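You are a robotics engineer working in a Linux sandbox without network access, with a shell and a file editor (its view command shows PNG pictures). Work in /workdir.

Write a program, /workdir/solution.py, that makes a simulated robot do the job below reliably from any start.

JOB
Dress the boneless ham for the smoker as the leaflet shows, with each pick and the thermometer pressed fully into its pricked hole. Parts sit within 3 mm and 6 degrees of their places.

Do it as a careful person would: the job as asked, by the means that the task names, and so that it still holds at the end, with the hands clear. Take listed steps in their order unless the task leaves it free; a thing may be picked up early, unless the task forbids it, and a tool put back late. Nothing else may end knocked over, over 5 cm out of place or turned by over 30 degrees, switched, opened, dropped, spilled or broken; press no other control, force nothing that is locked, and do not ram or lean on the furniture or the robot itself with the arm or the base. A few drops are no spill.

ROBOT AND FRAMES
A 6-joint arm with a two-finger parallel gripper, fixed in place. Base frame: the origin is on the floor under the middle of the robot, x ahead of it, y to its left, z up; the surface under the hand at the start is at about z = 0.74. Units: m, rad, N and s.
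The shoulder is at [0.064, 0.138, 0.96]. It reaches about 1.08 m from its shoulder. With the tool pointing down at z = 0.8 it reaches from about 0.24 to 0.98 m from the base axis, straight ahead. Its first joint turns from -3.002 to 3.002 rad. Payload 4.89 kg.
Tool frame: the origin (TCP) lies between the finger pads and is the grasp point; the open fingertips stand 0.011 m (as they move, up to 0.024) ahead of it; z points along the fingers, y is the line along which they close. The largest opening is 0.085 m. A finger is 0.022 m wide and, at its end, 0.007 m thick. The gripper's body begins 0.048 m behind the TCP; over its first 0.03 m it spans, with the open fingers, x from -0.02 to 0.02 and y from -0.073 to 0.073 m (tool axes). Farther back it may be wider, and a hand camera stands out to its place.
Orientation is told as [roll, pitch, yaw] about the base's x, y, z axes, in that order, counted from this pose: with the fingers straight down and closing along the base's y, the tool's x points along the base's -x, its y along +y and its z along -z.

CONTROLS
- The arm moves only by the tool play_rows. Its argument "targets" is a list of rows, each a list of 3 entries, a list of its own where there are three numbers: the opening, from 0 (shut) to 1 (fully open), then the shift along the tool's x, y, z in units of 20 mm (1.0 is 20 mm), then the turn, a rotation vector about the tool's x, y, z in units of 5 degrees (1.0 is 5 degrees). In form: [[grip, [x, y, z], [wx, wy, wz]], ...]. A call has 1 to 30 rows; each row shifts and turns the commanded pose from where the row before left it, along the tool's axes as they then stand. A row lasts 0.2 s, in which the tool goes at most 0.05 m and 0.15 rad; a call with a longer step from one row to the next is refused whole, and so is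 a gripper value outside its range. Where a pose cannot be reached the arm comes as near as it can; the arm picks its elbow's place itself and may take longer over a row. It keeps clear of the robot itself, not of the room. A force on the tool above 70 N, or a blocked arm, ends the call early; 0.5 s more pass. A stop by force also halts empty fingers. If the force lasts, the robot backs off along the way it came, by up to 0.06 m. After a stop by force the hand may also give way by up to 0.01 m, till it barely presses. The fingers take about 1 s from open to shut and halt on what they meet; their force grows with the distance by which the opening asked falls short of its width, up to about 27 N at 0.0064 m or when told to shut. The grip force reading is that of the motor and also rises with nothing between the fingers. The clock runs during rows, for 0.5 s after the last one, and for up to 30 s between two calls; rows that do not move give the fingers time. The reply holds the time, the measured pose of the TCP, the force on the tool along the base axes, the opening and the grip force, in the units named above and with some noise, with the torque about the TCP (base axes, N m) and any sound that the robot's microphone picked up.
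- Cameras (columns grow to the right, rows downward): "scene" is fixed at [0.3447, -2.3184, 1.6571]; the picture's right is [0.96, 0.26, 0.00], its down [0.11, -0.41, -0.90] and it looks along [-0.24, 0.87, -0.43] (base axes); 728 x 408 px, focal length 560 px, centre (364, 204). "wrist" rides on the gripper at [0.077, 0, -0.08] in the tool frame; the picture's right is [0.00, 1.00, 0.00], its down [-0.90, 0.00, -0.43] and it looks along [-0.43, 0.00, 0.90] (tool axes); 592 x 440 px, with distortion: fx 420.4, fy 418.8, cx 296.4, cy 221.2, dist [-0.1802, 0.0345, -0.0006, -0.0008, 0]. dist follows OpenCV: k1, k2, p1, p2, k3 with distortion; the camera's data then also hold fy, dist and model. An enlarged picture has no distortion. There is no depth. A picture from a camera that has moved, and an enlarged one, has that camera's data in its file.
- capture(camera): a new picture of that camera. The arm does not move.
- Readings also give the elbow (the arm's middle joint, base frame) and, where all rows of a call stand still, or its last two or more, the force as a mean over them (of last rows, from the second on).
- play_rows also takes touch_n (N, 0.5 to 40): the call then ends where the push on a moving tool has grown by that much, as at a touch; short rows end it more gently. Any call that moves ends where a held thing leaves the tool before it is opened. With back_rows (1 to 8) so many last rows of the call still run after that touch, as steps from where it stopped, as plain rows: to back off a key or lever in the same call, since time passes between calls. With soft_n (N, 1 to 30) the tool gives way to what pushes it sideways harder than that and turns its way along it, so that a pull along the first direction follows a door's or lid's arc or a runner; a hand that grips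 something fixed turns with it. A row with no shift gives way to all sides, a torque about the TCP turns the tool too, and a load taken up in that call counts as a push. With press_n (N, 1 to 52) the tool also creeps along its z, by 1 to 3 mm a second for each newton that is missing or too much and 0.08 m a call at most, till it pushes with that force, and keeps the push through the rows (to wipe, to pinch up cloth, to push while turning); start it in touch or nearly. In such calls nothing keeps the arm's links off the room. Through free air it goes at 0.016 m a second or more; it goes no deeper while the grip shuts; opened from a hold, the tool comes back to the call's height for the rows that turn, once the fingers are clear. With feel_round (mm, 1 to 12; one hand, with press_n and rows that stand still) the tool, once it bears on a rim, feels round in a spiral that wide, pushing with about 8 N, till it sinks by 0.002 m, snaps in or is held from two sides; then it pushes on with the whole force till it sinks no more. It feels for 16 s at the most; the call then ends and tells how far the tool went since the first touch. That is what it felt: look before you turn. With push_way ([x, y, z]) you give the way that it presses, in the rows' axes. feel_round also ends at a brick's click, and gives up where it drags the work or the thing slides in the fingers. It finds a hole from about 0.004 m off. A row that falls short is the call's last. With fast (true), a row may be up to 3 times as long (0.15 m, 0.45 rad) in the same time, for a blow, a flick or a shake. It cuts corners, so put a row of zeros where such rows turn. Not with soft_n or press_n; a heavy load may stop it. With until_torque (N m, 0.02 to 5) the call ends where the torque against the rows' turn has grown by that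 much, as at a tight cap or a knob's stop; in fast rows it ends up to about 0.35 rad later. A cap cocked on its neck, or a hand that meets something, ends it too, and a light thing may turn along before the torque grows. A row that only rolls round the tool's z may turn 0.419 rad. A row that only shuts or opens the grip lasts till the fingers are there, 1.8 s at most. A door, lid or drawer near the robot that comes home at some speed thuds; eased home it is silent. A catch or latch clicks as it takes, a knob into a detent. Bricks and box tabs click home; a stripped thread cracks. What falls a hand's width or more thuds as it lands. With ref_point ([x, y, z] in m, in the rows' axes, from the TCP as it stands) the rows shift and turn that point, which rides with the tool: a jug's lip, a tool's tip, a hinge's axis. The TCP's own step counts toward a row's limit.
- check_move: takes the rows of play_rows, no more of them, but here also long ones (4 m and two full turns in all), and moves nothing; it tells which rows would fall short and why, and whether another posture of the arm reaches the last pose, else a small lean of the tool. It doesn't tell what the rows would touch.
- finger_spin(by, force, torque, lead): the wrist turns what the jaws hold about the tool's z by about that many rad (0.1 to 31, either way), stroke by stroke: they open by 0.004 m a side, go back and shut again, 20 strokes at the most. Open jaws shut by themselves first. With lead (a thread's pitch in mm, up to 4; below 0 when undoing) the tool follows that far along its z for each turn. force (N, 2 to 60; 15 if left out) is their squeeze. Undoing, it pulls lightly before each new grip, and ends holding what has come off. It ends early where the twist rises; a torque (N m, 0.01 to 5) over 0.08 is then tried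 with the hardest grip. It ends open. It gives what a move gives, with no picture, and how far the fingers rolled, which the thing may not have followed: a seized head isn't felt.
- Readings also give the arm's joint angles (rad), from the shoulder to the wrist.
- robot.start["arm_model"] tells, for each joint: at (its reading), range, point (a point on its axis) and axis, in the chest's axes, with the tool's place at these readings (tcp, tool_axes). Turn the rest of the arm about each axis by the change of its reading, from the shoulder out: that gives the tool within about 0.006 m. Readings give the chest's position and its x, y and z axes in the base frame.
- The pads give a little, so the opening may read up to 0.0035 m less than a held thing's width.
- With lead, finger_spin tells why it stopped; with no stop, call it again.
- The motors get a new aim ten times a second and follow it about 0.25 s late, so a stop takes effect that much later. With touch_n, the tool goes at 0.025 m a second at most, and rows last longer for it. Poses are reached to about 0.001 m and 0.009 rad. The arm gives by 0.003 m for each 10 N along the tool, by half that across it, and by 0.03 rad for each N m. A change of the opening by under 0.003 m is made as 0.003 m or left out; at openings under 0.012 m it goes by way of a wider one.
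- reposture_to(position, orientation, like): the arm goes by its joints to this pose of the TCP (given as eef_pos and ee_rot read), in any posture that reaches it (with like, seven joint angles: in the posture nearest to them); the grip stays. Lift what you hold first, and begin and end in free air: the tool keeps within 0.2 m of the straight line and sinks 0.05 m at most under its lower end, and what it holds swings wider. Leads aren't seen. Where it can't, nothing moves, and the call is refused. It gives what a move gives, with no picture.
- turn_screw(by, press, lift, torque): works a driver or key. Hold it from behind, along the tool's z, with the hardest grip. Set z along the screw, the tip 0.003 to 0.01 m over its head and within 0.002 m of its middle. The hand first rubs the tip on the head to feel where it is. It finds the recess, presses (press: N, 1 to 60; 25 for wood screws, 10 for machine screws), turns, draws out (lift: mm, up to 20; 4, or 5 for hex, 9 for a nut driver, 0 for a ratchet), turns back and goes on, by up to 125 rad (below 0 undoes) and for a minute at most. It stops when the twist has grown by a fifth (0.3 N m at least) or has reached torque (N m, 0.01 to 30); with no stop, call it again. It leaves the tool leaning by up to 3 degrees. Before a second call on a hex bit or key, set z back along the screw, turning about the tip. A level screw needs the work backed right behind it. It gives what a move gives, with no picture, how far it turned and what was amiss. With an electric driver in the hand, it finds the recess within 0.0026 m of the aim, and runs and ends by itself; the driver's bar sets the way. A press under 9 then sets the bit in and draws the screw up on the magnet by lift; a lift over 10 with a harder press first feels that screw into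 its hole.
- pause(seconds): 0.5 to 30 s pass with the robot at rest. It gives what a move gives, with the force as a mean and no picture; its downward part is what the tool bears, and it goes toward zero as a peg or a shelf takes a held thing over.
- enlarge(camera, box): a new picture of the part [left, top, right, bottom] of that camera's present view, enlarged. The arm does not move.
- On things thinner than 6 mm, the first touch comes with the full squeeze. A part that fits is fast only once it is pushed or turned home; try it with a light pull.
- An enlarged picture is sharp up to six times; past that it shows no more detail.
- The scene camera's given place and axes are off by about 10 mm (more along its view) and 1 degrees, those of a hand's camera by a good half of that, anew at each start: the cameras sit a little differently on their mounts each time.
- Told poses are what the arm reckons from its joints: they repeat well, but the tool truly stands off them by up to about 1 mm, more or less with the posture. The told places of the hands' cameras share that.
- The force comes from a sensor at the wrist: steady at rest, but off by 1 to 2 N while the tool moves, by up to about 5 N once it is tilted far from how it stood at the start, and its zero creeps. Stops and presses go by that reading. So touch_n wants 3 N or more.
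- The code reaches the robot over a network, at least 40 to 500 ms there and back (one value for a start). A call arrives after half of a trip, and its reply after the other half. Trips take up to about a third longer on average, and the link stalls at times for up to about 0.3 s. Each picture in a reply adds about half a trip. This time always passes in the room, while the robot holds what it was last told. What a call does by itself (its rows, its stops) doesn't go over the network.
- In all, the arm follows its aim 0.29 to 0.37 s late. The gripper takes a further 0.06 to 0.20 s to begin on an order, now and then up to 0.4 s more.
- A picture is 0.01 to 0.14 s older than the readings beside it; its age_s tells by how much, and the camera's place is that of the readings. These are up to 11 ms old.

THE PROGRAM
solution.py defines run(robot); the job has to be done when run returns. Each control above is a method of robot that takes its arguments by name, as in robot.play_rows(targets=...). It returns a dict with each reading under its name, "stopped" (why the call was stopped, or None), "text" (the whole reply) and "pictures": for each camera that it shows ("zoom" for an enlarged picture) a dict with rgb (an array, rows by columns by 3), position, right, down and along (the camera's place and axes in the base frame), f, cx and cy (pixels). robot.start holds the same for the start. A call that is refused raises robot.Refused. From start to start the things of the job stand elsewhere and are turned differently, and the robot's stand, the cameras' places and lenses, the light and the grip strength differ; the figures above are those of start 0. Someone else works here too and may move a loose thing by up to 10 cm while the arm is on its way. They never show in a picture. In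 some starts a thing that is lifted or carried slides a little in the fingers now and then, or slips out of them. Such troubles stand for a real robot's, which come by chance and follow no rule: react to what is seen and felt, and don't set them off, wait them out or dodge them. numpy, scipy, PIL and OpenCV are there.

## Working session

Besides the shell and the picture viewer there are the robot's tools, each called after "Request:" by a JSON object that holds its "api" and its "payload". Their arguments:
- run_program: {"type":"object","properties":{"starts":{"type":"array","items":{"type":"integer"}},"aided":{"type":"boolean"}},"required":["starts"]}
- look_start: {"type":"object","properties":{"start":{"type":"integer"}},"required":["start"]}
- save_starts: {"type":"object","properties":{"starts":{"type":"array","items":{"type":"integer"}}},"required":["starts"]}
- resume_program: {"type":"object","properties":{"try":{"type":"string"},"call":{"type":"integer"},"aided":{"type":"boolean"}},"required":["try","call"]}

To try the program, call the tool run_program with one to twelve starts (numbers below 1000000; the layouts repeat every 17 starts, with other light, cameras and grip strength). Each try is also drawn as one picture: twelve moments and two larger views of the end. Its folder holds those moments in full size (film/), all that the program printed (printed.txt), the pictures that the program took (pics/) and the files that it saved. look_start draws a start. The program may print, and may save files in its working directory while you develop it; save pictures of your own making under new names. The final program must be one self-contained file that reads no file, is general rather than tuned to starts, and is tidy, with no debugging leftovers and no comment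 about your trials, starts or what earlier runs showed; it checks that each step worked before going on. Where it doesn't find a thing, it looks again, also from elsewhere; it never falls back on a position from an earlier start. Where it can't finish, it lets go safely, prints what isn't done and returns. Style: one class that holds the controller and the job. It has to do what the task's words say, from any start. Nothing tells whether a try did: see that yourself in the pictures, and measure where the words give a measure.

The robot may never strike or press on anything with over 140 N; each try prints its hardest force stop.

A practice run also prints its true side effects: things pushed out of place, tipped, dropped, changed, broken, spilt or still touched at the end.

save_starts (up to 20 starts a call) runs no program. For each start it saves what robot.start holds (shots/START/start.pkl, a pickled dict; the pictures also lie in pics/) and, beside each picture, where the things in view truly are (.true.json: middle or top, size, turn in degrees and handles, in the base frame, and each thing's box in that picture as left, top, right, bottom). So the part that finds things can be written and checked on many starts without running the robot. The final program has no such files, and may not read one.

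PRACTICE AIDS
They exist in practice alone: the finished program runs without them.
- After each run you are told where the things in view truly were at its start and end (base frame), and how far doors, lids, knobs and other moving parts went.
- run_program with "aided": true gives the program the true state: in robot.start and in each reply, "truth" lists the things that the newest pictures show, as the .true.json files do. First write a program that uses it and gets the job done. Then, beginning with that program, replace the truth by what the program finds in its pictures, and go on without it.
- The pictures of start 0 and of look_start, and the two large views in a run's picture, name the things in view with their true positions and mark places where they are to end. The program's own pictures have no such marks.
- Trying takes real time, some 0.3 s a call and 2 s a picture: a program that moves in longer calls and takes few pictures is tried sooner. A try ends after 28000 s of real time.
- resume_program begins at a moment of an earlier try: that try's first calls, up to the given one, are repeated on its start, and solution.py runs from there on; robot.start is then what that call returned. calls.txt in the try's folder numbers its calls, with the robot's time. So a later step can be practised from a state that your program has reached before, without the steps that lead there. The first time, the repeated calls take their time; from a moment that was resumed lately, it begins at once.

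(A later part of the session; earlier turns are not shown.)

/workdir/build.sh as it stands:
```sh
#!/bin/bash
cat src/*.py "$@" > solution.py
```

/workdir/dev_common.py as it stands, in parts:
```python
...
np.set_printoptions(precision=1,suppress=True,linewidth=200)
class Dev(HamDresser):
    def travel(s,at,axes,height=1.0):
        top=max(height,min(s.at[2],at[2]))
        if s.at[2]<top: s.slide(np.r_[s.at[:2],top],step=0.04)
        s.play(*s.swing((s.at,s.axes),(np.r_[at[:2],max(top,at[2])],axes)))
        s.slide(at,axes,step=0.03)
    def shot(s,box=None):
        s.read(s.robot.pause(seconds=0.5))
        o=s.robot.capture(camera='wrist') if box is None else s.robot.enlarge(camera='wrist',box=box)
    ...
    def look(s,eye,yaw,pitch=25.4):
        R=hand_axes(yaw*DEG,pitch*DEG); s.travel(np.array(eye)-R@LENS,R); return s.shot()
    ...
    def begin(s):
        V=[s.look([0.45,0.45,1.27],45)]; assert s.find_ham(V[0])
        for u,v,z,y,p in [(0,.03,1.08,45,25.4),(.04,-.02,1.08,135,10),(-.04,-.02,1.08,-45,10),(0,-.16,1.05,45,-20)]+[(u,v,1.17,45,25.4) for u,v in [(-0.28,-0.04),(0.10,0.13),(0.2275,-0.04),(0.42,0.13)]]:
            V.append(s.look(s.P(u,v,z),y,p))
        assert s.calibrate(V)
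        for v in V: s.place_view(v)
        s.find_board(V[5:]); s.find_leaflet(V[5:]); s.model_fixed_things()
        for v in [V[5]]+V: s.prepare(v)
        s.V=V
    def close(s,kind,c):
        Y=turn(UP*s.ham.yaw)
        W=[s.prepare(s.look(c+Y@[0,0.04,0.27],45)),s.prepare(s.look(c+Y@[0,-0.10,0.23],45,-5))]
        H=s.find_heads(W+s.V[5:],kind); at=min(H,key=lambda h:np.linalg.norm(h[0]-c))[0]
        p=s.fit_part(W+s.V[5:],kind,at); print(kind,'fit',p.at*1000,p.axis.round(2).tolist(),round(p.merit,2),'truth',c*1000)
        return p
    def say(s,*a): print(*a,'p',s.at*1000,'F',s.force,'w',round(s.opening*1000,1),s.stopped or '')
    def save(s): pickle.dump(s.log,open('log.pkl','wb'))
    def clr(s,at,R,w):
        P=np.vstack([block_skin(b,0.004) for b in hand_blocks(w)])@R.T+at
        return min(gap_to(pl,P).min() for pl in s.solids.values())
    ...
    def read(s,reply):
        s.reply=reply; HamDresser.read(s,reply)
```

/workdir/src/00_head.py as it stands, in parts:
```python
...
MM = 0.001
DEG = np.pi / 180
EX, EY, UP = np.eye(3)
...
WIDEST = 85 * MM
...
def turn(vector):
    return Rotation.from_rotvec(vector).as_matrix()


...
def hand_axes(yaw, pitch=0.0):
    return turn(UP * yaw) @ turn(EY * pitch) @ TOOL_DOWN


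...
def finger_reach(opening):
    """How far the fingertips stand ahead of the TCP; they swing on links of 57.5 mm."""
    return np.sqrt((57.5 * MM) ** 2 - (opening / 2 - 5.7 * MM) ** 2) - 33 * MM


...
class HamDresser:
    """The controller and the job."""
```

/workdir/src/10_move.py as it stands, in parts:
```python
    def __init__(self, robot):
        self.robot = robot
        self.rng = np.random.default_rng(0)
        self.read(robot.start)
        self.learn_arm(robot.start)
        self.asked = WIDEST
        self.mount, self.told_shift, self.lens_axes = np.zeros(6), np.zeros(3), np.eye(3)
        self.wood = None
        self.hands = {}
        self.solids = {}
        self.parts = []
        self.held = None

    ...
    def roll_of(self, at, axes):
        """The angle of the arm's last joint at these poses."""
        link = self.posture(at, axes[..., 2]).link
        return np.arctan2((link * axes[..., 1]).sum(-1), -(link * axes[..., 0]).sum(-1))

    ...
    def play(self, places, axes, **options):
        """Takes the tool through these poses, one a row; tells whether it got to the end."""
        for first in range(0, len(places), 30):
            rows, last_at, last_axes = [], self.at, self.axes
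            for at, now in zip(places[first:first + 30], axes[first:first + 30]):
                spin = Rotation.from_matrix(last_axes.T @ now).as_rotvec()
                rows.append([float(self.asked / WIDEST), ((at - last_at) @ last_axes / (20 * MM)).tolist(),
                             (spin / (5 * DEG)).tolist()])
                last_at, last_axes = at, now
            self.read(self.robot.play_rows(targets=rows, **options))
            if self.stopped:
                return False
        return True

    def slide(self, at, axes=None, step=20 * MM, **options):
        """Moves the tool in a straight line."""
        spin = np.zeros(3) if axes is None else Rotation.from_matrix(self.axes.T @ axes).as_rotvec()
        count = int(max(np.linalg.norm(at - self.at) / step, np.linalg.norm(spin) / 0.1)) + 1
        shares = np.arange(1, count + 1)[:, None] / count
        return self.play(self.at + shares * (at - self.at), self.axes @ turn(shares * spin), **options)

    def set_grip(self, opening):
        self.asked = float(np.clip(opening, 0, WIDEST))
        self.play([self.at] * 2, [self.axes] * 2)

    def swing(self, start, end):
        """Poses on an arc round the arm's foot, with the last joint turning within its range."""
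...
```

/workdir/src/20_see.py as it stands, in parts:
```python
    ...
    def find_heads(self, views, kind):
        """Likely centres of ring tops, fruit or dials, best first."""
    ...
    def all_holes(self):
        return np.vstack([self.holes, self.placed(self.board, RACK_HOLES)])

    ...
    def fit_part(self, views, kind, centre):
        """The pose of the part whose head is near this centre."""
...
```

View /workdir/tmp/a.png

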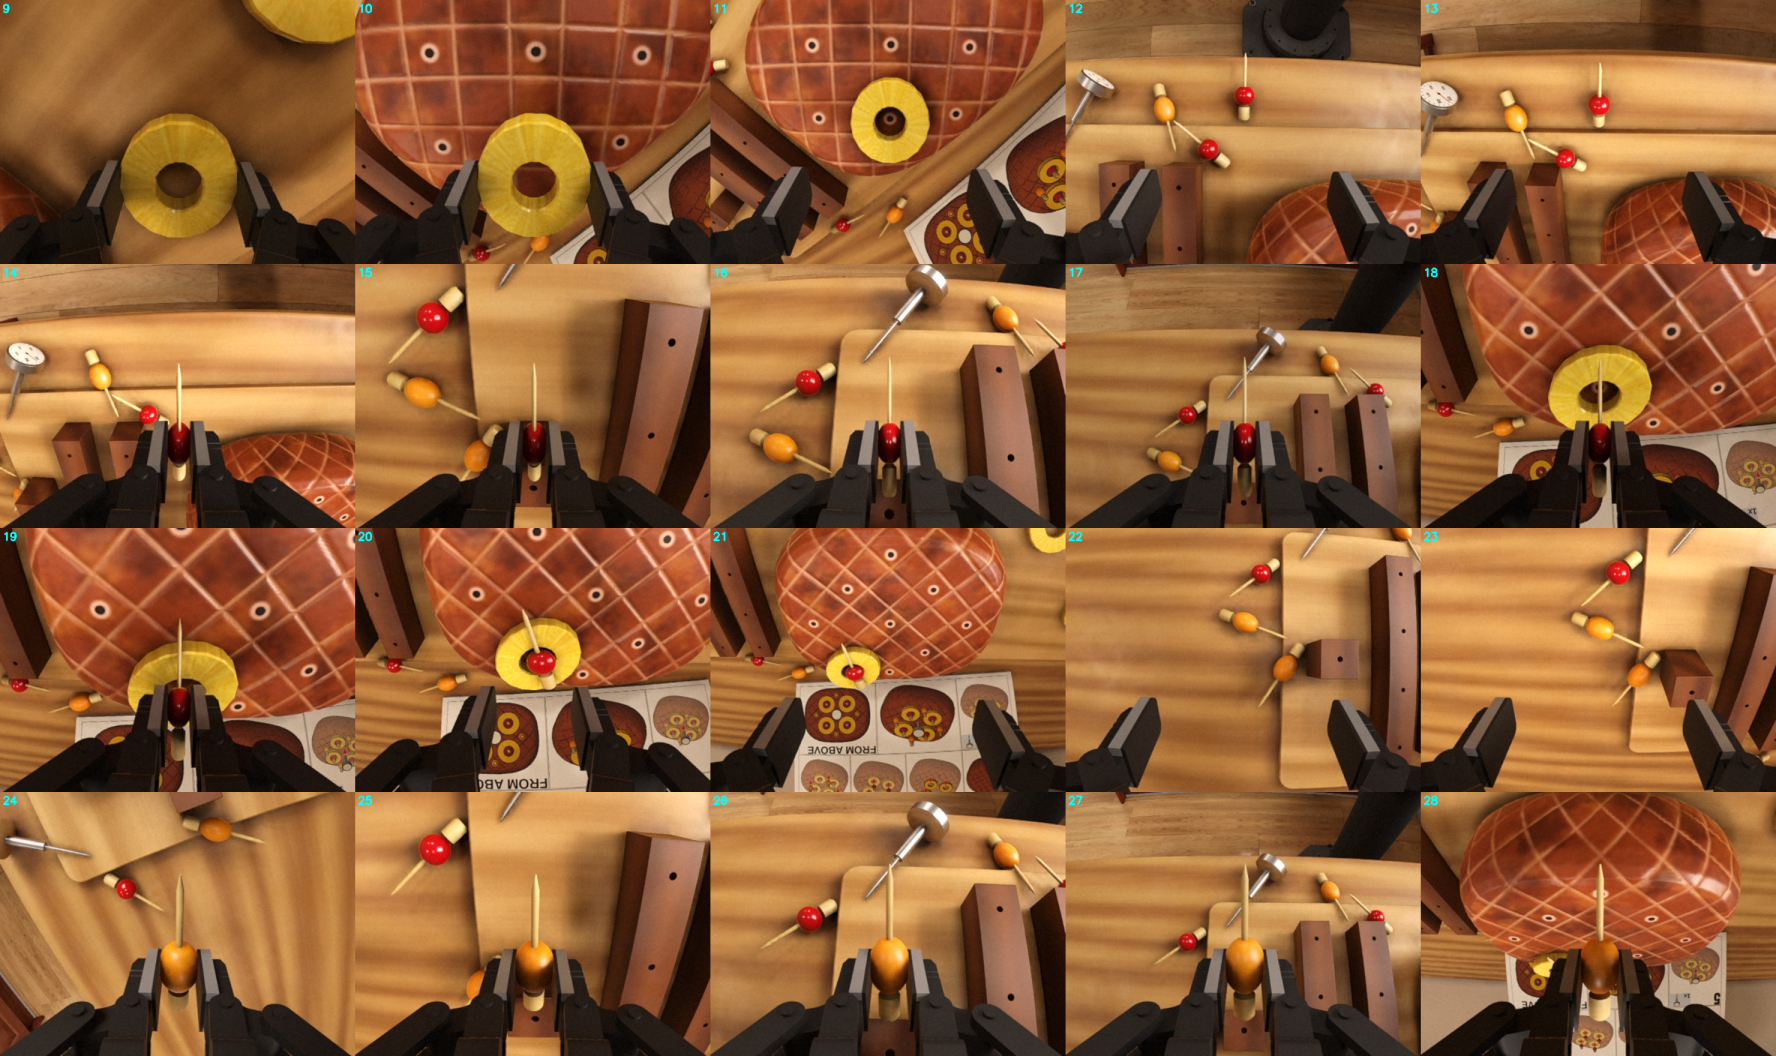

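```bash
cd /workdir; grep -h "stopped in" runs/008_start11/printed.txt | head -3; python - <<'E'
s=open('src/10_move.py').read()
s=s.replace('''        self.asked = WIDEST
''','''        self.aim, self.aim_axes, self.asked = self.at, self.axes, WIDEST
''')
s=s.replace('''            rows, last_at, last_axes = [], self.at, self.axes
            for at, now in zip(places[first:first + 30], axes[first:first + 30]):
                spin = Rotation.from_matrix(last_axes.T @ now).as_rotvec()
                rows.append([float(self.asked / WIDEST), ((at - last_at) @ last_axes / (20 * MM)).tolist(),
                             (spin / (5 * DEG)).tolist()])
                last_at, last_axes = at, now
            self.read(self.robot.play_rows(targets=rows, **options))
            if self.stopped:
                return False
        return True
''','''            rows = []
            for at, now in zip(places[first:first + 30], axes[first:first + 30]):
                spin = Rotation.from_matrix(self.aim_axes.T @ now).as_rotvec()
                rows.append([float(self.asked / WIDEST), ((at - self.aim) @ self.aim_axes / (20 * MM)).tolist(),
                             (spin / (5 * DEG)).tolist()])
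                self.aim, self.aim_axes = at, now
            self.read(self.robot.play_rows(targets=rows, **options))
            if self.stopped:
                self.aim, self.aim_axes = self.at, self.axes
                return False
        return True
''')
s=s.replace('''Rotation.from_matrix(self.axes.T @ axes).as_rotvec()
        count = int(max(np.linalg.norm(at - self.at) / step''','''Rotation.from_matrix(self.aim_axes.T @ axes).as_rotvec()
        count = int(max(np.linalg.norm(at - self.aim) / step''')
s=s.replace("self.play(self.at + shares * (at - self.at), self.axes @ turn(shares * spin), **options)","self.play(self.aim + shares * (at - self.aim), self.aim_axes @ turn(shares * spin), **options)")
s=s.replace("self.play([self.at] * 2, [self.axes] * 2)","self.play([self.aim] * 2, [self.aim_axes] * 2)")
open('src/10_move.py','w').write(s)
s=open('dev_common.py').read()
s=s.replace("s.play(*s.swing((s.at,s.axes),","s.play(*s.swing((s.aim,s.aim_axes),").replace("s.slide(np.r_[s.at[:2],top]","s.slide(np.r_[s.aim[:2],top]")
s=s.replace("""    def say(s,*a): print(*a,'p',s.at*1000,'F',s.force,'w',round(s.opening*1000,1),s.stopped or '')""","""    def say(s,*a): print(*a,'err',(s.at-s.aim)*1000,'F',s.force,'w',round(s.opening*1000,1),'ff',s.reply['finger_force'],*[l for l in s.reply['text'].split('\\n') if 'sound' in l or 'heard' in l])""")
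s=s.replace("s.reply=reply; HamDresser.read(s,reply)","s.reply=reply; HamDresser.read(s,reply)\n        if s.stopped: print('STOP',s.stopped[:300])")
open('dev_common.py','w').write(s)
E
cat > exp2.py <<'E'
def run(robot):
    s=Dev(robot)
    try: job(s)
    finally: s.save()
def job(s):
    s.begin()
    T=list(s.seen.values())
    stand=[t for t in T if 'cherry' in t['name'] and t['tilt']<20]
    if stand:
        c=np.array(stand[0]['centre']); H=s.all_holes(); h=H[np.linalg.norm((H-c)[:,:2],axis=1).argmin()]
        print('standing',stand[0],h*1000); head=c+UP*0.010
        R=hand_axes(s.board[2]); at=np.r_[h[:2],head[2]+0.014+finger_reach(0.012)]
        s.set_grip(0.03); s.travel(at+UP*0.04,R); s.slide(at); s.say('down'); s.set_grip(0); s.say('shut'); s.shot()
        for k in range(4): s.slide(s.aim+UP*0.003); s.say('pull')
        s.slide(s.aim+UP*0.1); s.shot(); t=[t for t in s.truth if 'cherry' in t['name'] and np.linalg.norm(t['centre']-s.at)<0.07]; print(t, s.at*1000)
        tip=head[2]-0.046-at[2]
        g=s.holes[1]-UP*tip
        s.travel(g+UP*0.02,R); s.slide(g+UP*0.003); s.shot()
        for dx,dy in [(0,0),(2,0),(-2,0),(0,2),(0,-2),(3,0),(-3,0),(0,3),(0,-3),(4.5,0),(-4.5,0)]:
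            o=np.array([dx,dy,0])*MM
            s.slide(g+o+UP*0.003); s.slide(g+o-UP*0.008,step=0.002,touch_n=5); s.read(s.robot.pause(seconds=0.5)); s.say('try',dx,dy,'depth',round((g-s.at)[2]*1000,1),(s.at-g)[:2]*1000)
            s.slide(s.aim*[1,1,0]+UP*(g[2]+0.003))
        s.slide(g+UP*0.003)
        for d in range(0,46,3):
            s.slide(g-UP*d*MM,touch_n=25); s.say('depth',d,round((g-s.at)[2]*1000,1))
            if s.stopped or s.force[2]>20: break
        s.shot()
        for k in range(3): s.slide(s.aim+UP*0.002); s.say('pull')
        s.slide(s.aim-UP*0.006); s.say('back')
        s.set_grip(0.03); s.slide(s.aim+UP*0.06); s.set_grip(WIDEST); s.look(s.P(0,-0.16,1.05),45,-20); print([t for t in s.truth if 'cherry' in t['name'] and t['centre'][2]>0.83],s.holes[1]*1000)
    rings=[t for t in T if 'ring' in t['name'] and t['tilt']==0]
    for t,w in zip(rings,[66,63,60,0] if not stand else [68,65,0]):
        c=np.array(t['centre']); R=hand_axes(45*DEG); s.set_grip(WIDEST)
        if not stand and False: continue
        at=c+UP*(finger_reach(0.066)-0.003)
        s.travel(at+UP*0.05,R); s.slide(at); s.set_grip(w*MM); s.say('ring',w)
        s.slide(at+UP*0.05); s.say('  lifted'); s.shot(); print('  ',[(np.array(t['centre'])-c)*1000 for t in s.truth if 'ring' in t['name'] and np.linalg.norm((t['centre']-c)[:2])<0.03])
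        s.slide(at+UP*0.001); s.set_grip(WIDEST); s.slide(at+UP*0.05)
    if stand: return
    for kind,ws in (('cherry',[20,18,16]),('kumquat',[21,20,0])):
        P=[s.fit_part(s.V[5:],kind,at) for at,_ in s.find_heads(s.V[5:],kind)[:4]]
        P.sort(key=lambda p:-s.clr(p.at+UP*0.03,hand_axes(np.arctan2(p.axis[1],p.axis[0])+np.pi),0.036))
        for p,w in zip(P,ws):
            s.set_grip(WIDEST); p=s.close(kind,p.at)
            R=hand_axes(np.arctan2(p.axis[1],p.axis[0])+np.pi); at=p.at+UP*(finger_reach(0.022)-0.006)
            if abs(s.roll_of(at,R))>3: R=R@turn(UP*np.pi)
            s.set_grip(0.034); s.travel(at+UP*0.05,R); s.slide(at,touch_n=5); s.set_grip(w*MM); s.say(kind,w)
            s.slide(at+UP*0.05); s.say('  lifted'); s.shot(); print('  ',[((np.array(t['centre'])-p.at-p.axis*0.01)*1000,t['tilt']) for t in s.truth if kind in t['name'] and np.linalg.norm((t['centre']-p.at)[:2])<0.02])
            s.slide(at+UP*0.001); s.set_grip(0.034); s.slide(at+UP*0.05)
E
./build.sh dev_common.py exp2.py; python -c "import solution"
```

```text
touch [523.5 358.4 861. ] p [523.6 358.6 863.5] F [ 0.3 -0.1  1. ] w 55.9 stopped in row 2: the force on the tool changed by as much as was asked; the commanded pose now lies on the row's line, as far along as the tool got
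```

Request:
{"api": "run_program", "payload": {"starts": [4,11], "aided": true}}

```text
start 4: the program ran to its end; ended at 243 s after 169 calls; force stops 1, the hardest at 70 N; side effects: none; picture: runs/009_start4/film.png
truly, at the start (base frame, m): pineapple ring middle [0.32, 0.641, 0.758], turned -106.0 degrees; pineapple ring middle [0.213, 0.706, 0.758], turned -157.0 degrees; pineapple ring middle [0.179, 0.521, 0.758], turned 160.0 degrees; pineapple ring middle [0.113, 0.659, 0.758], turned -60.0 degrees; cherry pick middle [0.501, 0.109, 0.764], turned -160.0 degrees; cherry pick middle [0.432, 0.193, 0.764], turned 5.0 degrees; cherry pick middle [0.546, 0.305, 0.792], turned -45.0 degrees; cherry pick middle [0.66, 0.268, 0.764], turned -25.0 degrees; kumquat pick middle [0.598, 0.229, 0.762], turned -42.0 degrees; kumquat pick middle [0.592, 0.127, 0.764], turned -27.0 degrees; kumquat pick middle [0.409, 0.157, 0.752], turned -123.0 degrees; kumquat pick middle [0.702, 0.372, 0.752], turned 33.0 degrees; meat thermometer middle [0.659, 0.132, 0.758], turned -168.0 degrees; boneless ham middle [0.394, 0.429, 0.797], turned -45.0 degrees; carving board middle [0.387, 0.422, 0.773], turned -45.0 degrees; ham garnish leaflet middle [0.591, 0.636, 0.873], turned -41.0 degrees
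truly, at the end (base frame, m): pineapple ring middle [0.313, 0.65, 0.758], turned -106.0 degrees; pineapple ring middle [0.205, 0.716, 0.758], turned -157.0 degrees; pineapple ring middle [0.161, 0.547, 0.758], turned 157.0 degrees; pineapple ring middle [0.113, 0.659, 0.758], turned -60.0 degrees; cherry pick middle [0.501, 0.108, 0.764], turned -160.0 degrees; cherry pick middle [0.432, 0.193, 0.764], turned 5.0 degrees; cherry pick middle [0.546, 0.305, 0.792], turned -45.0 degrees; cherry pick middle [0.66, 0.268, 0.764], turned -25.0 degrees; kumquat pick middle [0.599, 0.229, 0.762], turned -42.0 degrees; kumquat pick middle [0.592, 0.127, 0.764], turned -27.0 degrees; kumquat pick middle [0.409, 0.157, 0.752], turned -123.0 degrees; kumquat pick middle [0.702, 0.372, 0.752], turned 33.0 degrees; meat thermometer middle [0.658, 0.136, 0.757], turned 124.0 degrees; boneless ham middle [0.394, 0.429, 0.797], turned -45.0 degrees; carving board middle [0.387, 0.422, 0.773], turned -45.0 degrees; ham garnish leaflet middle [0.591, 0.636, 0.873], turned -41.0 degrees
  8.6  -0.8] F [0.5 0.1 1. ] w 0.0 ff 28.6
try -3 0 depth 8.7 [-65.    8.6] err [-62.    8.6  -0.7] F [-0.6  0.6  0.8] w 0.0 ff 28.8
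try 0 3 depth 8.4 [-61.7  11.9] err [-61.7   8.9  -0.4] F [-0.3  0.9  0.8] w 0.0 ff 28.6
try 0 -3 depth 8.2 [-62.3   5.8] err [-62.3   8.8  -0.2] F [-0.2  0.7  0.4] w 0.0 ff 29.1
try 4.5 0 depth 8.3 [-57.3   9.1] err [-61.8   9.1  -0.3] F [-0.7 -0.5  0. ] w 0.0 ff 29.0
try -4.5 0 depth 7.9 [-66.7   8.3] err [-62.2   8.3   0.1] F [-0.2  0.1  0.5] w 0.0 ff 28.9
depth 0 -0.2 err [-61.5   8.9   0.2] F [-0.6 -0.2  0.1] w 0.0 ff 29.2
depth 3 2.9 err [-61.7   8.9   0.1] F [-0.6 -0.9  0.8] w 0.0 ff 29.0
depth 6 6.1 err [-61.6   8.7  -0.1] F [-0.6 -0.1  0.5] w 0.0 ff 28.9
depth 9 9.2 err [-61.7   8.9  -0.2] F [-0.6  0.   0.8] w 0.0 ff 28.8
depth 12 11.8 err [-61.6   8.8   0.2] F [-0.4 -0.2  0.4] w 0.0 ff 29.0
depth 15 15.1 err [-61.7   8.9  -0.1] F [-0.2  0.4  0.8] w 0.0 ff 29.2
depth 18 18.0 err [-61.7   8.9   0. ] F [0.  0.3 0.8] w 0.0 ff 28.9
depth 21 20.8 err [-61.4   8.8   0.2] F [-0.4 -0.2  0.7] w 0.0 ff 28.7
depth 24 23.9 err [-61.4   8.9   0.1] F [-0.1 -0.1  0.1] w 0.0 ff 29.0
depth 27 27.2 err [-61.4   8.9  -0.2] F [-0.3  0.3  0. ] w 0.0 ff 29.5
depth 30 30.3 err [-61.5   9.   -0.3] F [-0.3  0.1  0.1] w 0.0 ff 28.9
depth 33 33.4 err [-61.6   8.8  -0.4] F [-0.2 -0.2  0.5] w 0.0 ff 29.1
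depth 36 35.8 err [-61.5   8.9   0.2] F [-0.8  0.   0.1] w 0.0 ff 29.4
depth 39 38.8 err [-61.4   9.1   0.2] F [-0.6 -0.1  0.4] w 0.0 ff 29.0
depth 42 42.0 err [-61.7   9.    0. ] F [-0.2  0.5  0.6] w 0.0 ff 28.6
depth 45 45.0 err [-61.3   9.    0. ] F [-0.3  0.2  0.3] w 0.0 ff 28.6
pull err [-61.6   8.7  -0.2] F [-0.3 -0.1  0.2] w 0.0 ff 28.4
pull err [-61.5   9.   -0.2] F [-0.6  0.4  0.3] w 0.0 ff 28.8
pull err [-61.4   8.9   0. ] F [-0.8  0.8 -0.4] w 0.0 ff 28.9
back err [-61.7   8.9   0.7] F [-1.1  0.3  0.9] w 0.0 ff 28.5
[] [452.9 429.5 843.3]
ring 68 err [-60.9  11.    7.1] F [ 0.3  0.7 14.7] w 70.8 ff 5.4
  lifted err [-62.1   9.   -0. ] F [-0.3  0.1 -0.2] w 68.4 ff 0.1
   [array([-7.,  9.,  0.])]
ring 65 err [-61.2   9.1   1.7] F [ 0.6 -1.6  5.6] w 67.7 ff 1.7
  lifted err [-62.4   9.1   0.1] F [-0.2 -0.2  0.5] w 65.3 ff 0.0
   [array([-9., 11.,  0.])]
ring 0 err [-62.8  10.9   4.2] F [-4.9  1.7 13.8] w 22.8 ff 25.4
  lifted err [-61.9   9.   -1.1] F [-0.6 -0.5 -0.1] w 0.0 ff 28.7
   []
STOP stopped in row 3: the force on the tool passed its limit at 70 N (the readings are from after the stop); the commanded pose is now the measured one

start 11: the program ran to its end; ended at 350 s after 226 calls; force stops 0; side effects: none; picture: runs/009_start11/film.png
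truly, at the start (base frame, m): pineapple ring middle [0.269, 0.59, 0.758], turned -2.0 degrees; pineapple ring middle [0.258, 0.431, 0.758], turned -104.0 degrees; pineapple ring middle [0.12, 0.517, 0.758], turned -79.0 degrees; cherry pick middle [0.492, 0.132, 0.764], turned -175.0 degrees; cherry pick middle [0.685, -0.003, 0.752], turned 78.0 degrees; cherry pick middle [0.417, 0.12, 0.752], turned 126.0 degrees; cherry pick middle [0.717, 0.299, 0.764], turned 42.0 degrees; kumquat pick middle [0.501, 0.085, 0.752], turned -26.0 degrees; kumquat pick middle [0.741, 0.093, 0.762], turned -80.0 degrees; kumquat pick middle [0.723, 0.034, 0.752], turned -150.0 degrees; kumquat pick middle [0.719, 0.363, 0.752], turned 35.0 degrees; meat thermometer middle [0.579, 0.009, 0.757], turned -83.0 degrees
truly, at the end (base frame, m): pineapple ring middle [0.284, 0.577, 0.758], turned -2.0 degrees; pineapple ring middle [0.12, 0.517, 0.758], turned -79.0 degrees; cherry pick middle [0.492, 0.132, 0.764], turned -175.0 degrees; cherry pick middle [0.685, -0.005, 0.752], turned 76.0 degrees; cherry pick middle [0.417, 0.12, 0.752], turned 126.0 degrees; cherry pick middle [0.731, 0.314, 0.752], turned -175.0 degrees; kumquat pick middle [0.503, 0.084, 0.752], turned -26.0 degrees; kumquat pick middle [0.741, 0.093, 0.762], turned -80.0 degrees; kumquat pick middle [0.723, 0.034, 0.752], turned -150.0 degrees; kumquat pick middle [0.72, 0.363, 0.752], turned 35.0 degrees; meat thermometer middle [0.579, 0.008, 0.757], turned -83.0 degrees; carving board middle [0.458, 0.351, 0.773], turned -45.0 degrees; boneless ham middle [0.465, 0.358, 0.797], turned -45.0 degrees
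err [-90.1  11.7  -1.7] F [ 0.1 -0.3  0.2] w 66.4 ff 0.1
   [array([0., 0., 0.])]
ring 63 err [-90.1  12.1  -2.1] F [ 0.3 -0.3  1.1] w 63.2 ff 0.0
  lifted err [-90.2  11.6  -1.8] F [-0.1 -0.1  0.6] w 63.2 ff 0.0
   [array([ 15., -13.,   0.])]
ring 60 err [-90.2  11.7  -1.9] F [ 0.2 -0.1  2.1] w 60.5 ff 0.5
  lifted err [-90.1  11.9  -2.2] F [-0.3 -0.3  0.2] w 60.5 ff 0.1
   [array([0., 0., 0.])]
ring 0 err [-90.3  11.8  -2.3] F [ 0.1 -0.1  0.6] w 0.0 ff 28.0
  lifted err [-89.9  12.2  -2.3] F [-0.1 -0.2  0.2] w 0.0 ff 28.2
   [array([0., 0., 0.])]
cherry fit [423.9 126.2 750.6] [-0.71, -0.67, 0.21] 1.13 truth [421.2 126.2 742.6]
cherry 20 err [-90.5  12.2  -2.4] F [ 0.2 -0.4  0.4] w 20.5 ff 0.1
  lifted err [-90.4  12.   -2.1] F [-0.6 -0.3  0. ] w 20.5 ff 0.0
   [(array([ 0.3,  0.5, -0.7]), 101)]
cherry fit [723.1 292.4 762.3] [-0.66, 0.73, 0.2] 1.13 truth [722.4 291.3 761.1]
cherry 18 err [-89.7  11.7  -1. ] F [0.3 0.3 0.7] w 18.4 ff 0.1
  lifted err [-89.9  11.7  -1.4] F [-0.4 -0.2  0.1] w 18.4 ff 0.1
   [(array([ 0.4, -0.6, -0.3]), 101)]
cherry fit [675.7  -2.8 749.4] [0.97, -0.07, 0.22] 1.13 truth [675.5  -3.7 747.8]
STOP stopped in row 3: the force on the tool changed by as much as was asked; the commanded pose now lies on the row's line, as far along as the tool got
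cherry 16 err [-0.1  0.5  0.9] F [-0.5  2.2  3.3] w 15.9 ff 0.3
  lifted err [-0.1  0.2 -0.2] F [0.4 0.5 0.2] w 15.7 ff 0.0
   [(array([-0.4,  0.6,  0.5]), 101)]
kumquat fit [727.4  22.1 746.9] [-0.37, 0.89, 0.25] 1.0 truth [726.5  25.3 749.5]
kumquat 21 err [ 0.3  0.  -0. ] F [0.4 0.5 0.5] w 21.6 ff 0.7
  lifted err [-0.5  0.7  0.7] F [0.3 0.2 0.2] w 21.6 ff 0.7
   [(array([-0.7,  4. , 52.6]), 99)]
kumquat fit [713.7 365.8 750.8] [0.86, -0.47, 0.19] 0.9 truth [714.6 365.4 750.8]
STOP stopped in row 3: the force on the tool changed by as much as was asked; the commanded pose now lies on the row's line, as far along as the tool got
kumquat 20 err [-0.2  0.1  0.5] F [0.4 0.1 1.7] w 19.7 ff 0.4
  lifted err [-0.6 -0.3  0.1] F [ 1.1 -0.6 -0.2] w 19.7 ff 0.1
   [(array([-3.3,  1.9, -0.8]), 99)]
kumquat fit [501.8  78.  746.6] [-0.49, -0.84, 0.22] 0.34 truth [500.5  78.4 749.3]
STOP stopped in row 3: the force on the tool changed by as much as was asked; the commanded pose now lies on the row's line, as far along as the tool got
kumquat 0 err [ 0.7 -0.4  1. ] F [ 2.1 -0.9  3.1] w 19.2 ff 38.2
  lifted err [-0.2 -0.   0.1] F [ 0.1  0.6 -0.3] w 19.2 ff 37.6
   [(array([ 6.1, 13.4, 43.2]), 100)]
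```

```bash
cd /workdir; python - <<'E'
s=open('src/10_move.py').read()
s=s.replace('''            if self.stopped:
                self.aim, self.aim_axes = self.at, self.axes
''','''            if self.stopped or np.linalg.norm(self.at - self.aim) > 3 * MM + 0.4 * MM * np.linalg.norm(self.force):
                self.aim, self.aim_axes = self.at, self.axes
''')
open('src/10_move.py','w').write(s)
s=open('dev_common.py').read()
s=s.replace("class Dev(","LOG=[]\ndef print(*a): LOG.append(' '.join(str(x) for x in a))\nclass Dev(")
s=s.replace("def save(s): pickle.dump(s.log,open('log.pkl','wb'))","def save(s): pickle.dump(s.log,open('log.pkl','wb')); open('log.txt','w').write('\\n'.join(LOG)+'\\n')")
s=s.replace("        if s.stopped: print('STOP',s.stopped[:300])","        if s.stopped: print('STOP',s.stopped[:60])\n        elif hasattr(s,'aim') and np.linalg.norm(s.at-s.aim)>0.01: print('SHORT',reply['text'].split('chest axes')[-1][-400:],reply['text'][:200])")
open('dev_common.py','w').write(s)
s=open('exp2.py').read()
s=s.replace("[68,65,0]","[68,65,62]").replace("[66,63,60,0]","[66,63,60,0]")
open('exp2.py','w').write(s)
E
./build.sh dev_common.py exp2.py; python -c "import solution"
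```

```text
(no output)
```

Request:
{"api": "run_program", "payload": {"starts": [4,11], "aided": true}}

```text
start 4: the program ran to its end; ended at 238 s after 169 calls; force stops 0; side effects: garnish cherry2 broken; picture: runs/010_start4/film.png
truly, at the start (base frame, m): pineapple ring middle [0.32, 0.641, 0.758], turned -106.0 degrees; pineapple ring middle [0.213, 0.706, 0.758], turned -157.0 degrees; pineapple ring middle [0.179, 0.521, 0.758], turned 160.0 degrees; pineapple ring middle [0.113, 0.659, 0.758], turned -60.0 degrees; cherry pick middle [0.501, 0.109, 0.764], turned -160.0 degrees; cherry pick middle [0.432, 0.193, 0.764], turned 5.0 degrees; cherry pick middle [0.546, 0.305, 0.792], turned -45.0 degrees; cherry pick middle [0.66, 0.268, 0.764], turned -25.0 degrees; kumquat pick middle [0.598, 0.229, 0.762], turned -42.0 degrees; kumquat pick middle [0.592, 0.127, 0.764], turned -27.0 degrees; kumquat pick middle [0.409, 0.157, 0.752], turned -123.0 degrees; kumquat pick middle [0.702, 0.372, 0.752], turned 33.0 degrees; meat thermometer middle [0.659, 0.132, 0.758], turned -168.0 degrees; boneless ham middle [0.394, 0.429, 0.797], turned -45.0 degrees; carving board middle [0.387, 0.422, 0.773], turned -45.0 degrees; ham garnish leaflet middle [0.591, 0.636, 0.873], turned -41.0 degrees
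truly, at the end (base frame, m): pineapple ring middle [0.321, 0.642, 0.758], turned -106.0 degrees; pineapple ring middle [0.213, 0.706, 0.758], turned -157.0 degrees; pineapple ring middle [0.179, 0.522, 0.758], turned 160.0 degrees; pineapple ring middle [0.113, 0.659, 0.758], turned -60.0 degrees; cherry pick middle [0.501, 0.108, 0.764], turned -160.0 degrees; cherry pick middle [0.432, 0.193, 0.764], turned 5.0 degrees; cherry pick middle [0.66, 0.268, 0.764], turned -25.0 degrees; kumquat pick middle [0.599, 0.229, 0.762], turned -42.0 degrees; kumquat pick middle [0.592, 0.127, 0.764], turned -27.0 degrees; kumquat pick middle [0.409, 0.157, 0.752], turned -123.0 degrees; kumquat pick middle [0.702, 0.372, 0.752], turned 33.0 degrees; meat thermometer middle [0.659, 0.129, 0.757], turned -100.0 degrees; boneless ham middle [0.394, 0.429, 0.797], turned -45.0 degrees; carving board middle [0.387, 0.422, 0.773], turned -45.0 degrees; ham garnish leaflet middle [0.591, 0.636, 0.873], turned -41.0 degrees

start 11: the program ran to its end; ended at 357 s after 227 calls; force stops 0; side effects: garnish ring3 broken; garnish board is still touched; picture: runs/010_start11/film.png
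truly, at the start (base frame, m): pineapple ring middle [0.269, 0.59, 0.758], turned -2.0 degrees; pineapple ring middle [0.258, 0.431, 0.758], turned -104.0 degrees; pineapple ring middle [0.12, 0.517, 0.758], turned -79.0 degrees; cherry pick middle [0.492, 0.132, 0.764], turned -175.0 degrees; cherry pick middle [0.685, -0.003, 0.752], turned 78.0 degrees; cherry pick middle [0.417, 0.12, 0.752], turned 126.0 degrees; cherry pick middle [0.717, 0.299, 0.764], turned 42.0 degrees; kumquat pick middle [0.501, 0.085, 0.752], turned -26.0 degrees; kumquat pick middle [0.741, 0.093, 0.762], turned -80.0 degrees; kumquat pick middle [0.723, 0.034, 0.752], turned -150.0 degrees; kumquat pick middle [0.719, 0.363, 0.752], turned 35.0 degrees; meat thermometer middle [0.579, 0.009, 0.757], turned -83.0 degrees
truly, at the end (base frame, m): pineapple ring middle [0.269, 0.591, 0.758], turned -1.0 degrees; pineapple ring middle [0.258, 0.431, 0.758], turned -104.0 degrees; pineapple ring middle [0.12, 0.516, 0.758], turned -79.0 degrees; cherry pick middle [0.685, -0.004, 0.752], turned 78.0 degrees; cherry pick middle [0.416, 0.12, 0.752], turned 126.0 degrees; kumquat pick middle [0.501, 0.085, 0.752], turned -25.0 degrees; kumquat pick middle [0.741, 0.094, 0.762], turned -80.0 degrees; kumquat pick middle [0.722, 0.034, 0.752], turned -150.0 degrees; meat thermometer middle [0.579, 0.009, 0.757], turned -83.0 degrees; carving board middle [0.458, 0.351, 0.773], turned -45.0 degrees; boneless ham middle [0.465, 0.358, 0.797], turned -45.0 degrees
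```

```bash
cd /workdir; cut -c1-330 runs/010_start4/log.txt; cut -c1-200 runs/010_start11/log.txt | grep -v -E "fit|SHORT" | tail -n +3
```

```text
SHORT : [[1.0, -0.0001, 0.0], [0.0001, 1.0, 0.0], [0.0, 0.0, 1.0]] time_s: 54.6
eef_pos: [0.756, 0.2584, 1.0641]
ee_rot: [-0.004, 0.44, 0.782]
ft_force: [-1.1, 1.5, 0.1]
wrist_torque: [-0.13, -0.11, 0.13]
grip_width: 0.0852
finger_force: 0.0
joint angles: [0.246, 1.1
SHORT : [[1.0, 0.0, 0.0], [0.0, 1.0, 0.0], [0.0, 0.0, 1.0]] time_s: 55.7
eef_pos: [0.7571, 0.257, 1.0634]
ee_rot: [-0.004, 0.438, 0.782]
ft_force: [-1.0, 1.6, 0.0]
wrist_torque: [-0.15, -0.11, 0.11]
grip_width: 0.0852
finger_force: 0.0
joint angles: [0.244, 1.
standing {'name': 'cherry pick', 'centre': [0.546, 0.305, 0.792], 'size': [0.022, 0.021, 0.072], 'yaw': -45.0, 'tilt': 0, 'foot_top_z': [0.756, 0.828]} [546.3 305.5 793.3]
down err [ 0.1 -0.2 -0.4] F [-0.2  0.5  1. ] w 29.5 ff 0.0
shut err [ 0.  -0.2 -0.3] F [-0.3  0.1  0.9] w 7.2 ff 35.3
pull err [ 0.  -0.3 -0.4] F [-0.3 -0.1  0.1] w 7.2 ff 35.6
pull err [ 0.1 -0.  -0.3] F [-0.2  0.2 -0.1] w 7.2 ff 35.2
pull err [ 0.  -0.  -0.2] F [ 0.  -0.4  0. ] w 7.2 ff 35.1
pull err [ 0.1 -0.2 -0.1] F [-0.2  0.5 -0.3] w 7.2 ff 35.9
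[{'name': 'cherry pick', 'centre': [0.546, 0.305, 0.904], 'size': [0.022, 0.021, 0.072], 'yaw': -45.0, 'tilt': 0, 'foot_top_z': [0.868, 0.94]}] [546.3 305.1 952. ]
try 0 0 depth 7.6 [-0.1 -0.7] err [-0.1 -0.7  0.4] F [0.3 0.  0.7] w 7.2 ff 35.5
try 2 0 depth 7.0 [ 1.7 -0.2] err [-0.3 -0.2  1. ] F [-1.   1.2  0.6] w 7.2 ff 35.2
try -2 0 depth 7.0 [-2.  -0.6] err [-0.  -0.6  1. ] F [ 1.  -0.1  1. ] w 7.2 ff 35.7
try 0 2 depth 6.6 [0.2 1.6] err [ 0.2 -0.4  1.4] F [ 0.  -0.7  1.1] w 7.2 ff 35.2
try 0 -2 depth 6.9 [-0.3 -1.9] err [-0.3  0.1  1.1] F [-0.6  1.5  0.8] w 7.2 ff 35.5
STOP stopped in row 6: the force on the tool changed by as much a
try 3 0 depth 1.6 [ 3.3 -0.3] err [0. 0. 0.] F [-0.6  0.   0.6] w 7.2 ff 36.3
STOP stopped in row 5: the force on the tool changed by as much a
try -3 0 depth 1.8 [-2.9 -0.2] err [0. 0. 0.] F [-0.6 -0.1  1.2] w 7.2 ff 35.7
STOP stopped in row 6: the force on the tool changed by as much a
try 0 3 depth 2.0 [-0.5  3.4] err [0. 0. 0.] F [0.  0.1 1.2] w 7.2 ff 35.3
STOP stopped in row 5: the force on the tool changed by as much a
try 0 -3 depth 1.7 [-0.2 -3.5] err [0. 0. 0.] F [0.1 0.7 0.1] w 7.2 ff 35.6
STOP stopped in row 6: the force on the tool changed by as much a
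try 4.5 0 depth 1.8 [ 4.6 -0.2] err [0. 0. 0.] F [ 0.2 -0.4  0.7] w 7.2 ff 35.6
STOP stopped in row 5: the force on the tool changed by as much a
try -4.5 0 depth 2.0 [-4.3  0.2] err [0. 0. 0.] F [-1.   0.3  0.7] w 7.2 ff 35.9
depth 0 -0.2 err [0.1 0.2 0.2] F [-0.5 -0.3  0.7] w 7.2 ff 35.3
depth 3 2.7 err [0.1 0.1 0.3] F [-0.4 -0.1  0. ] w 7.2 ff 35.8
depth 6 5.9 err [0.3 0.1 0.1] F [-0.7 -0.3  0.2] w 7.2 ff 35.7
depth 9 9.0 err [-0.   0.3 -0. ] F [ 0.  -0.2  0.6] w 7.2 ff 36.1
depth 12 12.0 err [-0.   0.1 -0. ] F [-0.4  0.2  0.5] w 7.2 ff 35.3
depth 15 15.0 err [ 0.2 -0.  -0. ] F [-0.6  0.2  1.3] w 7.2 ff 35.7
depth 18 17.9 err [0.1 0.3 0.1] F [-0.6  0.3  0.5] w 7.2 ff 35.2
depth 21 21.0 err [ 0.2  0.3 -0. ] F [-0.9  0.   0.8] w 7.2 ff 35.5
depth 24 24.2 err [ 0.2  0.2 -0.2] F [-0.2 -0.2  0.8] w 7.2 ff 35.5
depth 27 26.8 err [-0.   0.2  0.2] F [-0.1  0.  -0.1] w 7.2 ff 35.6
depth 30 29.7 err [-0.1  0.2  0.3] F [ 0.  -0.1  0.3] w 7.2 ff 35.2
depth 33 32.9 err [-0.1  0.1  0.1] F [-0.5 -0.2  0.4] w 7.2 ff 35.7
depth 36 35.9 err [0.1 0.2 0.1] F [-0.7 -0.5  1. ] w 7.2 ff 35.1
depth 39 36.4 err [0.3 0.2 2.6] F [-1.5 -0.6  6.9] w 7.2 ff 35.5
depth 42 36.5 err [0.5 0.3 5.5] F [-2.5 -1.3 12.3] w 7.2 ff 35.5
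depth 45 37.8 err [ 0.3 -0.3  7.2] F [-4.4 -3.8 18.2] w 7.2 ff 35.4 heard: snap
pull err [ 0.3 -0.3  5.2] F [-2.6 -1.4 13. ] w 7.2 ff 35.2
pull err [ 0.3 -0.3  3.2] F [-1.6 -0.8  8.6] w 7.2 ff 35.0
pull err [ 0.3 -0.3  1.2] F [-0.8  0.   3.8] w 7.2 ff 35.5
back err [ 0.3 -0.3  7.2] F [-3.4 -1.9 17.4] w 7.2 ff 35.3
[{'name': 'cherry pick', 'centre': [0.453, 0.429, 0.842], 'size': [0.022, 0.021, 0.072], 'yaw': -45.0, 'tilt': 0, 'foot_top_z': [0.806, 0.878]}] [452.9 429.5 843.4]
ring 68 err [-0.3  0.1 -0.5] F [-0.3  0.8  1.7] w 68.9 ff 2.0
  lifted err [-0.2  0.1 -0.2] F [-0.9  0.  -0.6] w 68.9 ff 1.3
   [array([ 0.,  1., 50.])]
ring 65 err [-0.1  1.   0.5] F [-0.2  0.7  2.1] w 67.2 ff 6.5
  lifted err [-0.3  0.7 -0.2] F [-0.2  0.4 -0.8] w 67.2 ff 5.9
   [array([ 0.,  0., 49.])]
ring 62 err [0.  0.7 0.4] F [-0.6 -0.3  1.9] w 65.3 ff 10.1
  lifted err [-0.2  0.7 -0.2] F [-0.2 -0.2 -0.5] w 64.8 ff 9.4
   [array([ 0.,  0., 49.])]
ft_force: [0.3, 1.2, 1.5]
wrist_torque: [-0.09, 0.02, 0.05]
grip_width: 0.0853
finger_force: 0.1
joint angles: [0.157, 1.1,
eef_pos: [0.7847, 0.1877, 1.0633]
ee_rot: [-0.002, 0.44, 0.786]
ft_force: [0.5, 1.1, 1.4]
wrist_torque: [-0.06, 0.05, 0.05]
grip_width: 0.0853
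finger_force: 0.0
joint angles: [0.155, 1.10
STOP stopped in row 2: the held thing left the tool; the commande
ring 66 err [0. 0. 0.] F [0.4 0.1 0.8] w 68.9 ff 0.0
  lifted err [ 0.4  0.  -0.3] F [-0.1 -0.1  0. ] w 66.4 ff 2.3
   [array([-1.,  0., 50.])]
ring 63 err [-0.3  0.1  0.4] F [ 0.  -0.8  3.6] w 65.9 ff 12.6
  lifted err [-0.4  0.  -0.1] F [ 0.2 -0.3  0.2] w 65.6 ff 12.1
   [array([ 0.,  0., 49.])]
ring 60 err [0.2 0.3 0.6] F [-0.3 -0.5  3.9] w 64.8 ff 21.1
  lifted err [0.2 0.2 0.2] F [-0.6  0.2 -0.5] w 64.8 ff 20.5
   [array([-1.,  0., 49.])]
ring 0 err [0.3 0.  2.6] F [-0.2 -1.5  9.7] w 57.2 ff 34.3
  lifted err [ 0.4 -0.4 -0.2] F [ 0.  -0.2  0.2] w 52.4 ff 30.6
   [array([ 0., -1., 46.])]
eef_pos: [0.7252, 0.3907, 0.9995]
ee_rot: [-0.009, 0.403, 0.772]
ft_force: [0.3, 1.1, 1.2]
wrist_torque: [-0.06, 0.04, 0.03]
grip_width: 0.0853
finger_force: 0.1
joint angles: [0.405, 1.
eef_pos: [0.7606, 0.3559, 0.9444]
ee_rot: [-0.002, 0.426, 0.784]
ft_force: [0.4, 0.9, 1.3]
wrist_torque: [-0.07, 0.04, 0.05]
grip_width: 0.0853
finger_force: 0.0
joint angles: [0.353, 1.
eef_pos: [0.7602, 0.3552, 0.9532]
ee_rot: [-0.002, 0.424, 0.786]
ft_force: [0.0, 1.1, 1.3]
wrist_torque: [-0.06, -0.03, 0.05]
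grip_width: 0.0853
finger_force: 0.1
joint angles: [0.353, 1
cherry 20 err [-1.  -0.1  0.2] F [ 0.1 -0.1  1.2] w 21.6 ff 3.1
  lifted err [-0.6 -0.4  0.6] F [ 0.1 -0.2  0.4] w 21.6 ff 3.2
   [(array([ 0.3, -1.3, 50.3]), 101)]
cherry 18 err [-1.6 -0.1  0.8] F [0.  0.2 0.4] w 20.8 ff 7.2
  lifted err [-2.1  0.3  0.8] F [0.3 0.2 0.1] w 20.8 ff 6.7
   [(array([-1.2,  0.8, 51.1]), 101)]
cherry 16 err [-1.9 -0.8  1.1] F [0.2 0.1 0.5] w 19.7 ff 15.5
  lifted err [-2.3 -0.5  1. ] F [-0.2  0.1  0.1] w 19.7 ff 15.7
   [(array([-0.9, -0.8, 49.1]), 101)]
kumquat 21 err [-1.4 -0.1  0.8] F [0.2 0.1 0.7] w 21.6 ff 1.9
  lifted err [-1.5  0.1  0.8] F [ 0.1  0.4 -0.4] w 21.6 ff 1.8
   [(array([-1.8,  2.4, 50.1]), 99)]
eef_pos: [0.7733, 0.3324, 0.9998]
ee_rot: [-0.138, 0.325, 0.382]
ft_force: [0.3, 1.2, 0.7]
wrist_torque: [-0.1, 0.04, 0.04]
grip_width: 0.0853
finger_force: 0.1
joint angles: [0.314, 1.1
eef_pos: [0.7716, 0.341, 0.9901]
ee_rot: [-0.122, 0.337, 0.424]
ft_force: [-0.2, 0.7, 0.8]
wrist_torque: [-0.04, -0.04, 0.03]
grip_width: 0.0853
finger_force: 0.1
joint angles: [0.325, 1
STOP stopped in row 2: the held thing left the tool; the commande
kumquat 20 err [0. 0. 0.] F [-0.5  0.   2.3] w 21.9 ff 2.2
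  lifted err [0.2 0.2 0.2] F [ 0.4 -0.2  0.2] w 21.6 ff 2.9
   [(array([-2.4,  1.7, 50.4]), 99)]
STOP stopped in row 3: the force on the tool changed by as much a
kumquat 0 err [ 0.  -0.1  1.8] F [0.1 0.4 4.3] w 13.5 ff 37.9
STOP stopped in row 3: the held thing left the tool; the commande
  lifted err [0. 0. 0.] F [ 0.1  0.1 -0.1] w 0.0 ff 29.6
   [(array([-5.5,  1.8,  0.2]), 99)]
eef_pos: [0.7368, 0.0902, 0.795]
ee_rot: [0.004, 0.003, -2.944]
ft_force: [0.1, -1.9, 26.2]
wrist_torque: [-0.06, 0.26, -0.02]
grip_width: 0.0
finger_force: 29.6
joint angles: [-0.063, 0
eef_pos: [0.737, 0.0901, 0.7959]
ee_rot: [0.004, 0.002, -2.944]
ft_force: [0.2, -0.5, 0.0]
mean force: [0.28, -0.28, 0.77]
wrist_torque: [0.07, 0.04, 0.02]
grip_width: 0.034
finger_force
eef_pos: [0.7327, 0.0912, 0.8187]
ee_rot: [0.007, 0.005, -2.944]
ft_force: [2.9, -1.7, -1.8]
wrist_torque: [-0.02, -0.1, -0.04]
grip_width: 0.0335
finger_force: 0.0
joint angles: [-0.061
```

```bash
cd /workdir; python - <<'E'
s=open('dev_common.py').read()
s=s.replace("print('SHORT',reply['text'].split('chest axes')[-1][-400:],reply['text'][:200])","print('SHORT',(s.at-s.aim)*1000)\n        for l in reply['text'].split('\\n'):\n            if 'heard' in l: print('   !!',l,'t',reply['time_s'])")
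s=s.replace(""",*[l for l in s.reply['text'].split('\\n') if 'sound' in l or 'heard' in l])""",")")
s=s.replace("[(-0.28,-0.04),(0.10,0.13),(0.2275,-0.04),(0.42,0.13)]","[(-0.28,-0.04),(0.10,0.05),(0.2275,-0.04),(0.40,0.0)]")
open('dev_common.py','w').write(s)
import pickle
for k in [1,4,5,12,15,16]:
    S=pickle.load(open(f'shots/{k}/start.pkl','rb')); print(k,S['eef_pos'])
E
cat > exp3.py <<'E'
def run(robot):
    s=Dev(robot)
    try: job(s)
    finally: s.save()
def job(s):
    import builtins
    key=np.array(s.at)
    FM=min(TAB,key=lambda e:np.linalg.norm(np.array(e[0])-key))[1]
    print('FMAX',FM)
    s.begin()
    T=list(s.seen.values())
    stand=[t for t in T if 'cherry' in t['name'] and t['tilt']<20]
    def zz(): s.shot(); return [t['centre'][2] for t in s.truth if 'cherry' in t['name'] and t['centre'][2]>0.83]
    c=np.array(stand[0]['centre']); H=s.all_holes(); h=H[np.linalg.norm((H-c)[:,:2],axis=1).argmin()]
    head=c+UP*0.010
    R=hand_axes(s.board[2]+np.pi/2); at=np.r_[h[:2],head[2]+0.016+finger_reach(0.012)]
    s.set_grip(0.03); s.travel(at+UP*0.04,R); s.slide(at); s.set_grip(0.009); s.set_grip(0.009); s.say('shut')
    s.slide(s.aim+UP*0.1)
    tip=head[2]-0.046-at[2]
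    g=np.r_[s.holes[1][:2],0.842]-UP*tip
    s.travel(g+UP*0.02,R); s.slide(g+UP*0.003); s.aim=s.at; s.slide(g+UP*0.003); s.slide(g-UP*0.02,touch_n=5); s.say('in')
    s.set_grip(0.03); s.slide(s.aim+UP*0.03); print('released z',zz(),'holes z',s.holes[1][2])
    s.set_grip(0)
    top=np.r_[g[:2],0.842+0.036+finger_reach(0)]
    if FM:
        s.slide(top+UP*0.006)
        out=[]
        for k in range(30):
            s.slide(s.aim-UP*0.001); out.append(f'{(top-s.at)[2]*1000:.1f}:{s.force[2]:.1f}')
            if s.force[2]>FM-1.2: break
        print(*out)
        s.slide(top+UP*0.03); print('pressed z',zz())
    s.set_grip(0.03); s.slide(g-UP*0.036); s.set_grip(0.009); s.set_grip(0.009); s.say('regrip')
    out=[]
    for k in range(6):
        s.slide(s.aim+UP*0.0015); out.append(f'{(g-s.at)[2]*1000:.1f}:{s.force[2]:.1f}')
    print('pull',*out,zz())
    s.set_grip(0.03); s.slide(s.aim+UP*0.06); print('end z',zz())
E
python - <<'E'
import pickle
T=[(pickle.load(open(f'/workdir/shots/{k}/start.pkl','rb'))['eef_pos'],f) for k,f in zip([1,4,5,12,15,16],[0,7,11,15,19,28])]
open('/workdir/exp3.py','a').write(f'TAB={T}\n')
E
./build.sh dev_common.py exp3.py; python -c "import solution"
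```

```text
1 [0.4212, 0.2081, 1.0834]
4 [0.2321, 0.4509, 1.0329]
5 [0.3347, 0.464, 1.0468]
12 [0.2299, 0.4608, 1.0508]
15 [0.4402, 0.2503, 1.086]
16 [0.4363, 0.3533, 1.0667]
```

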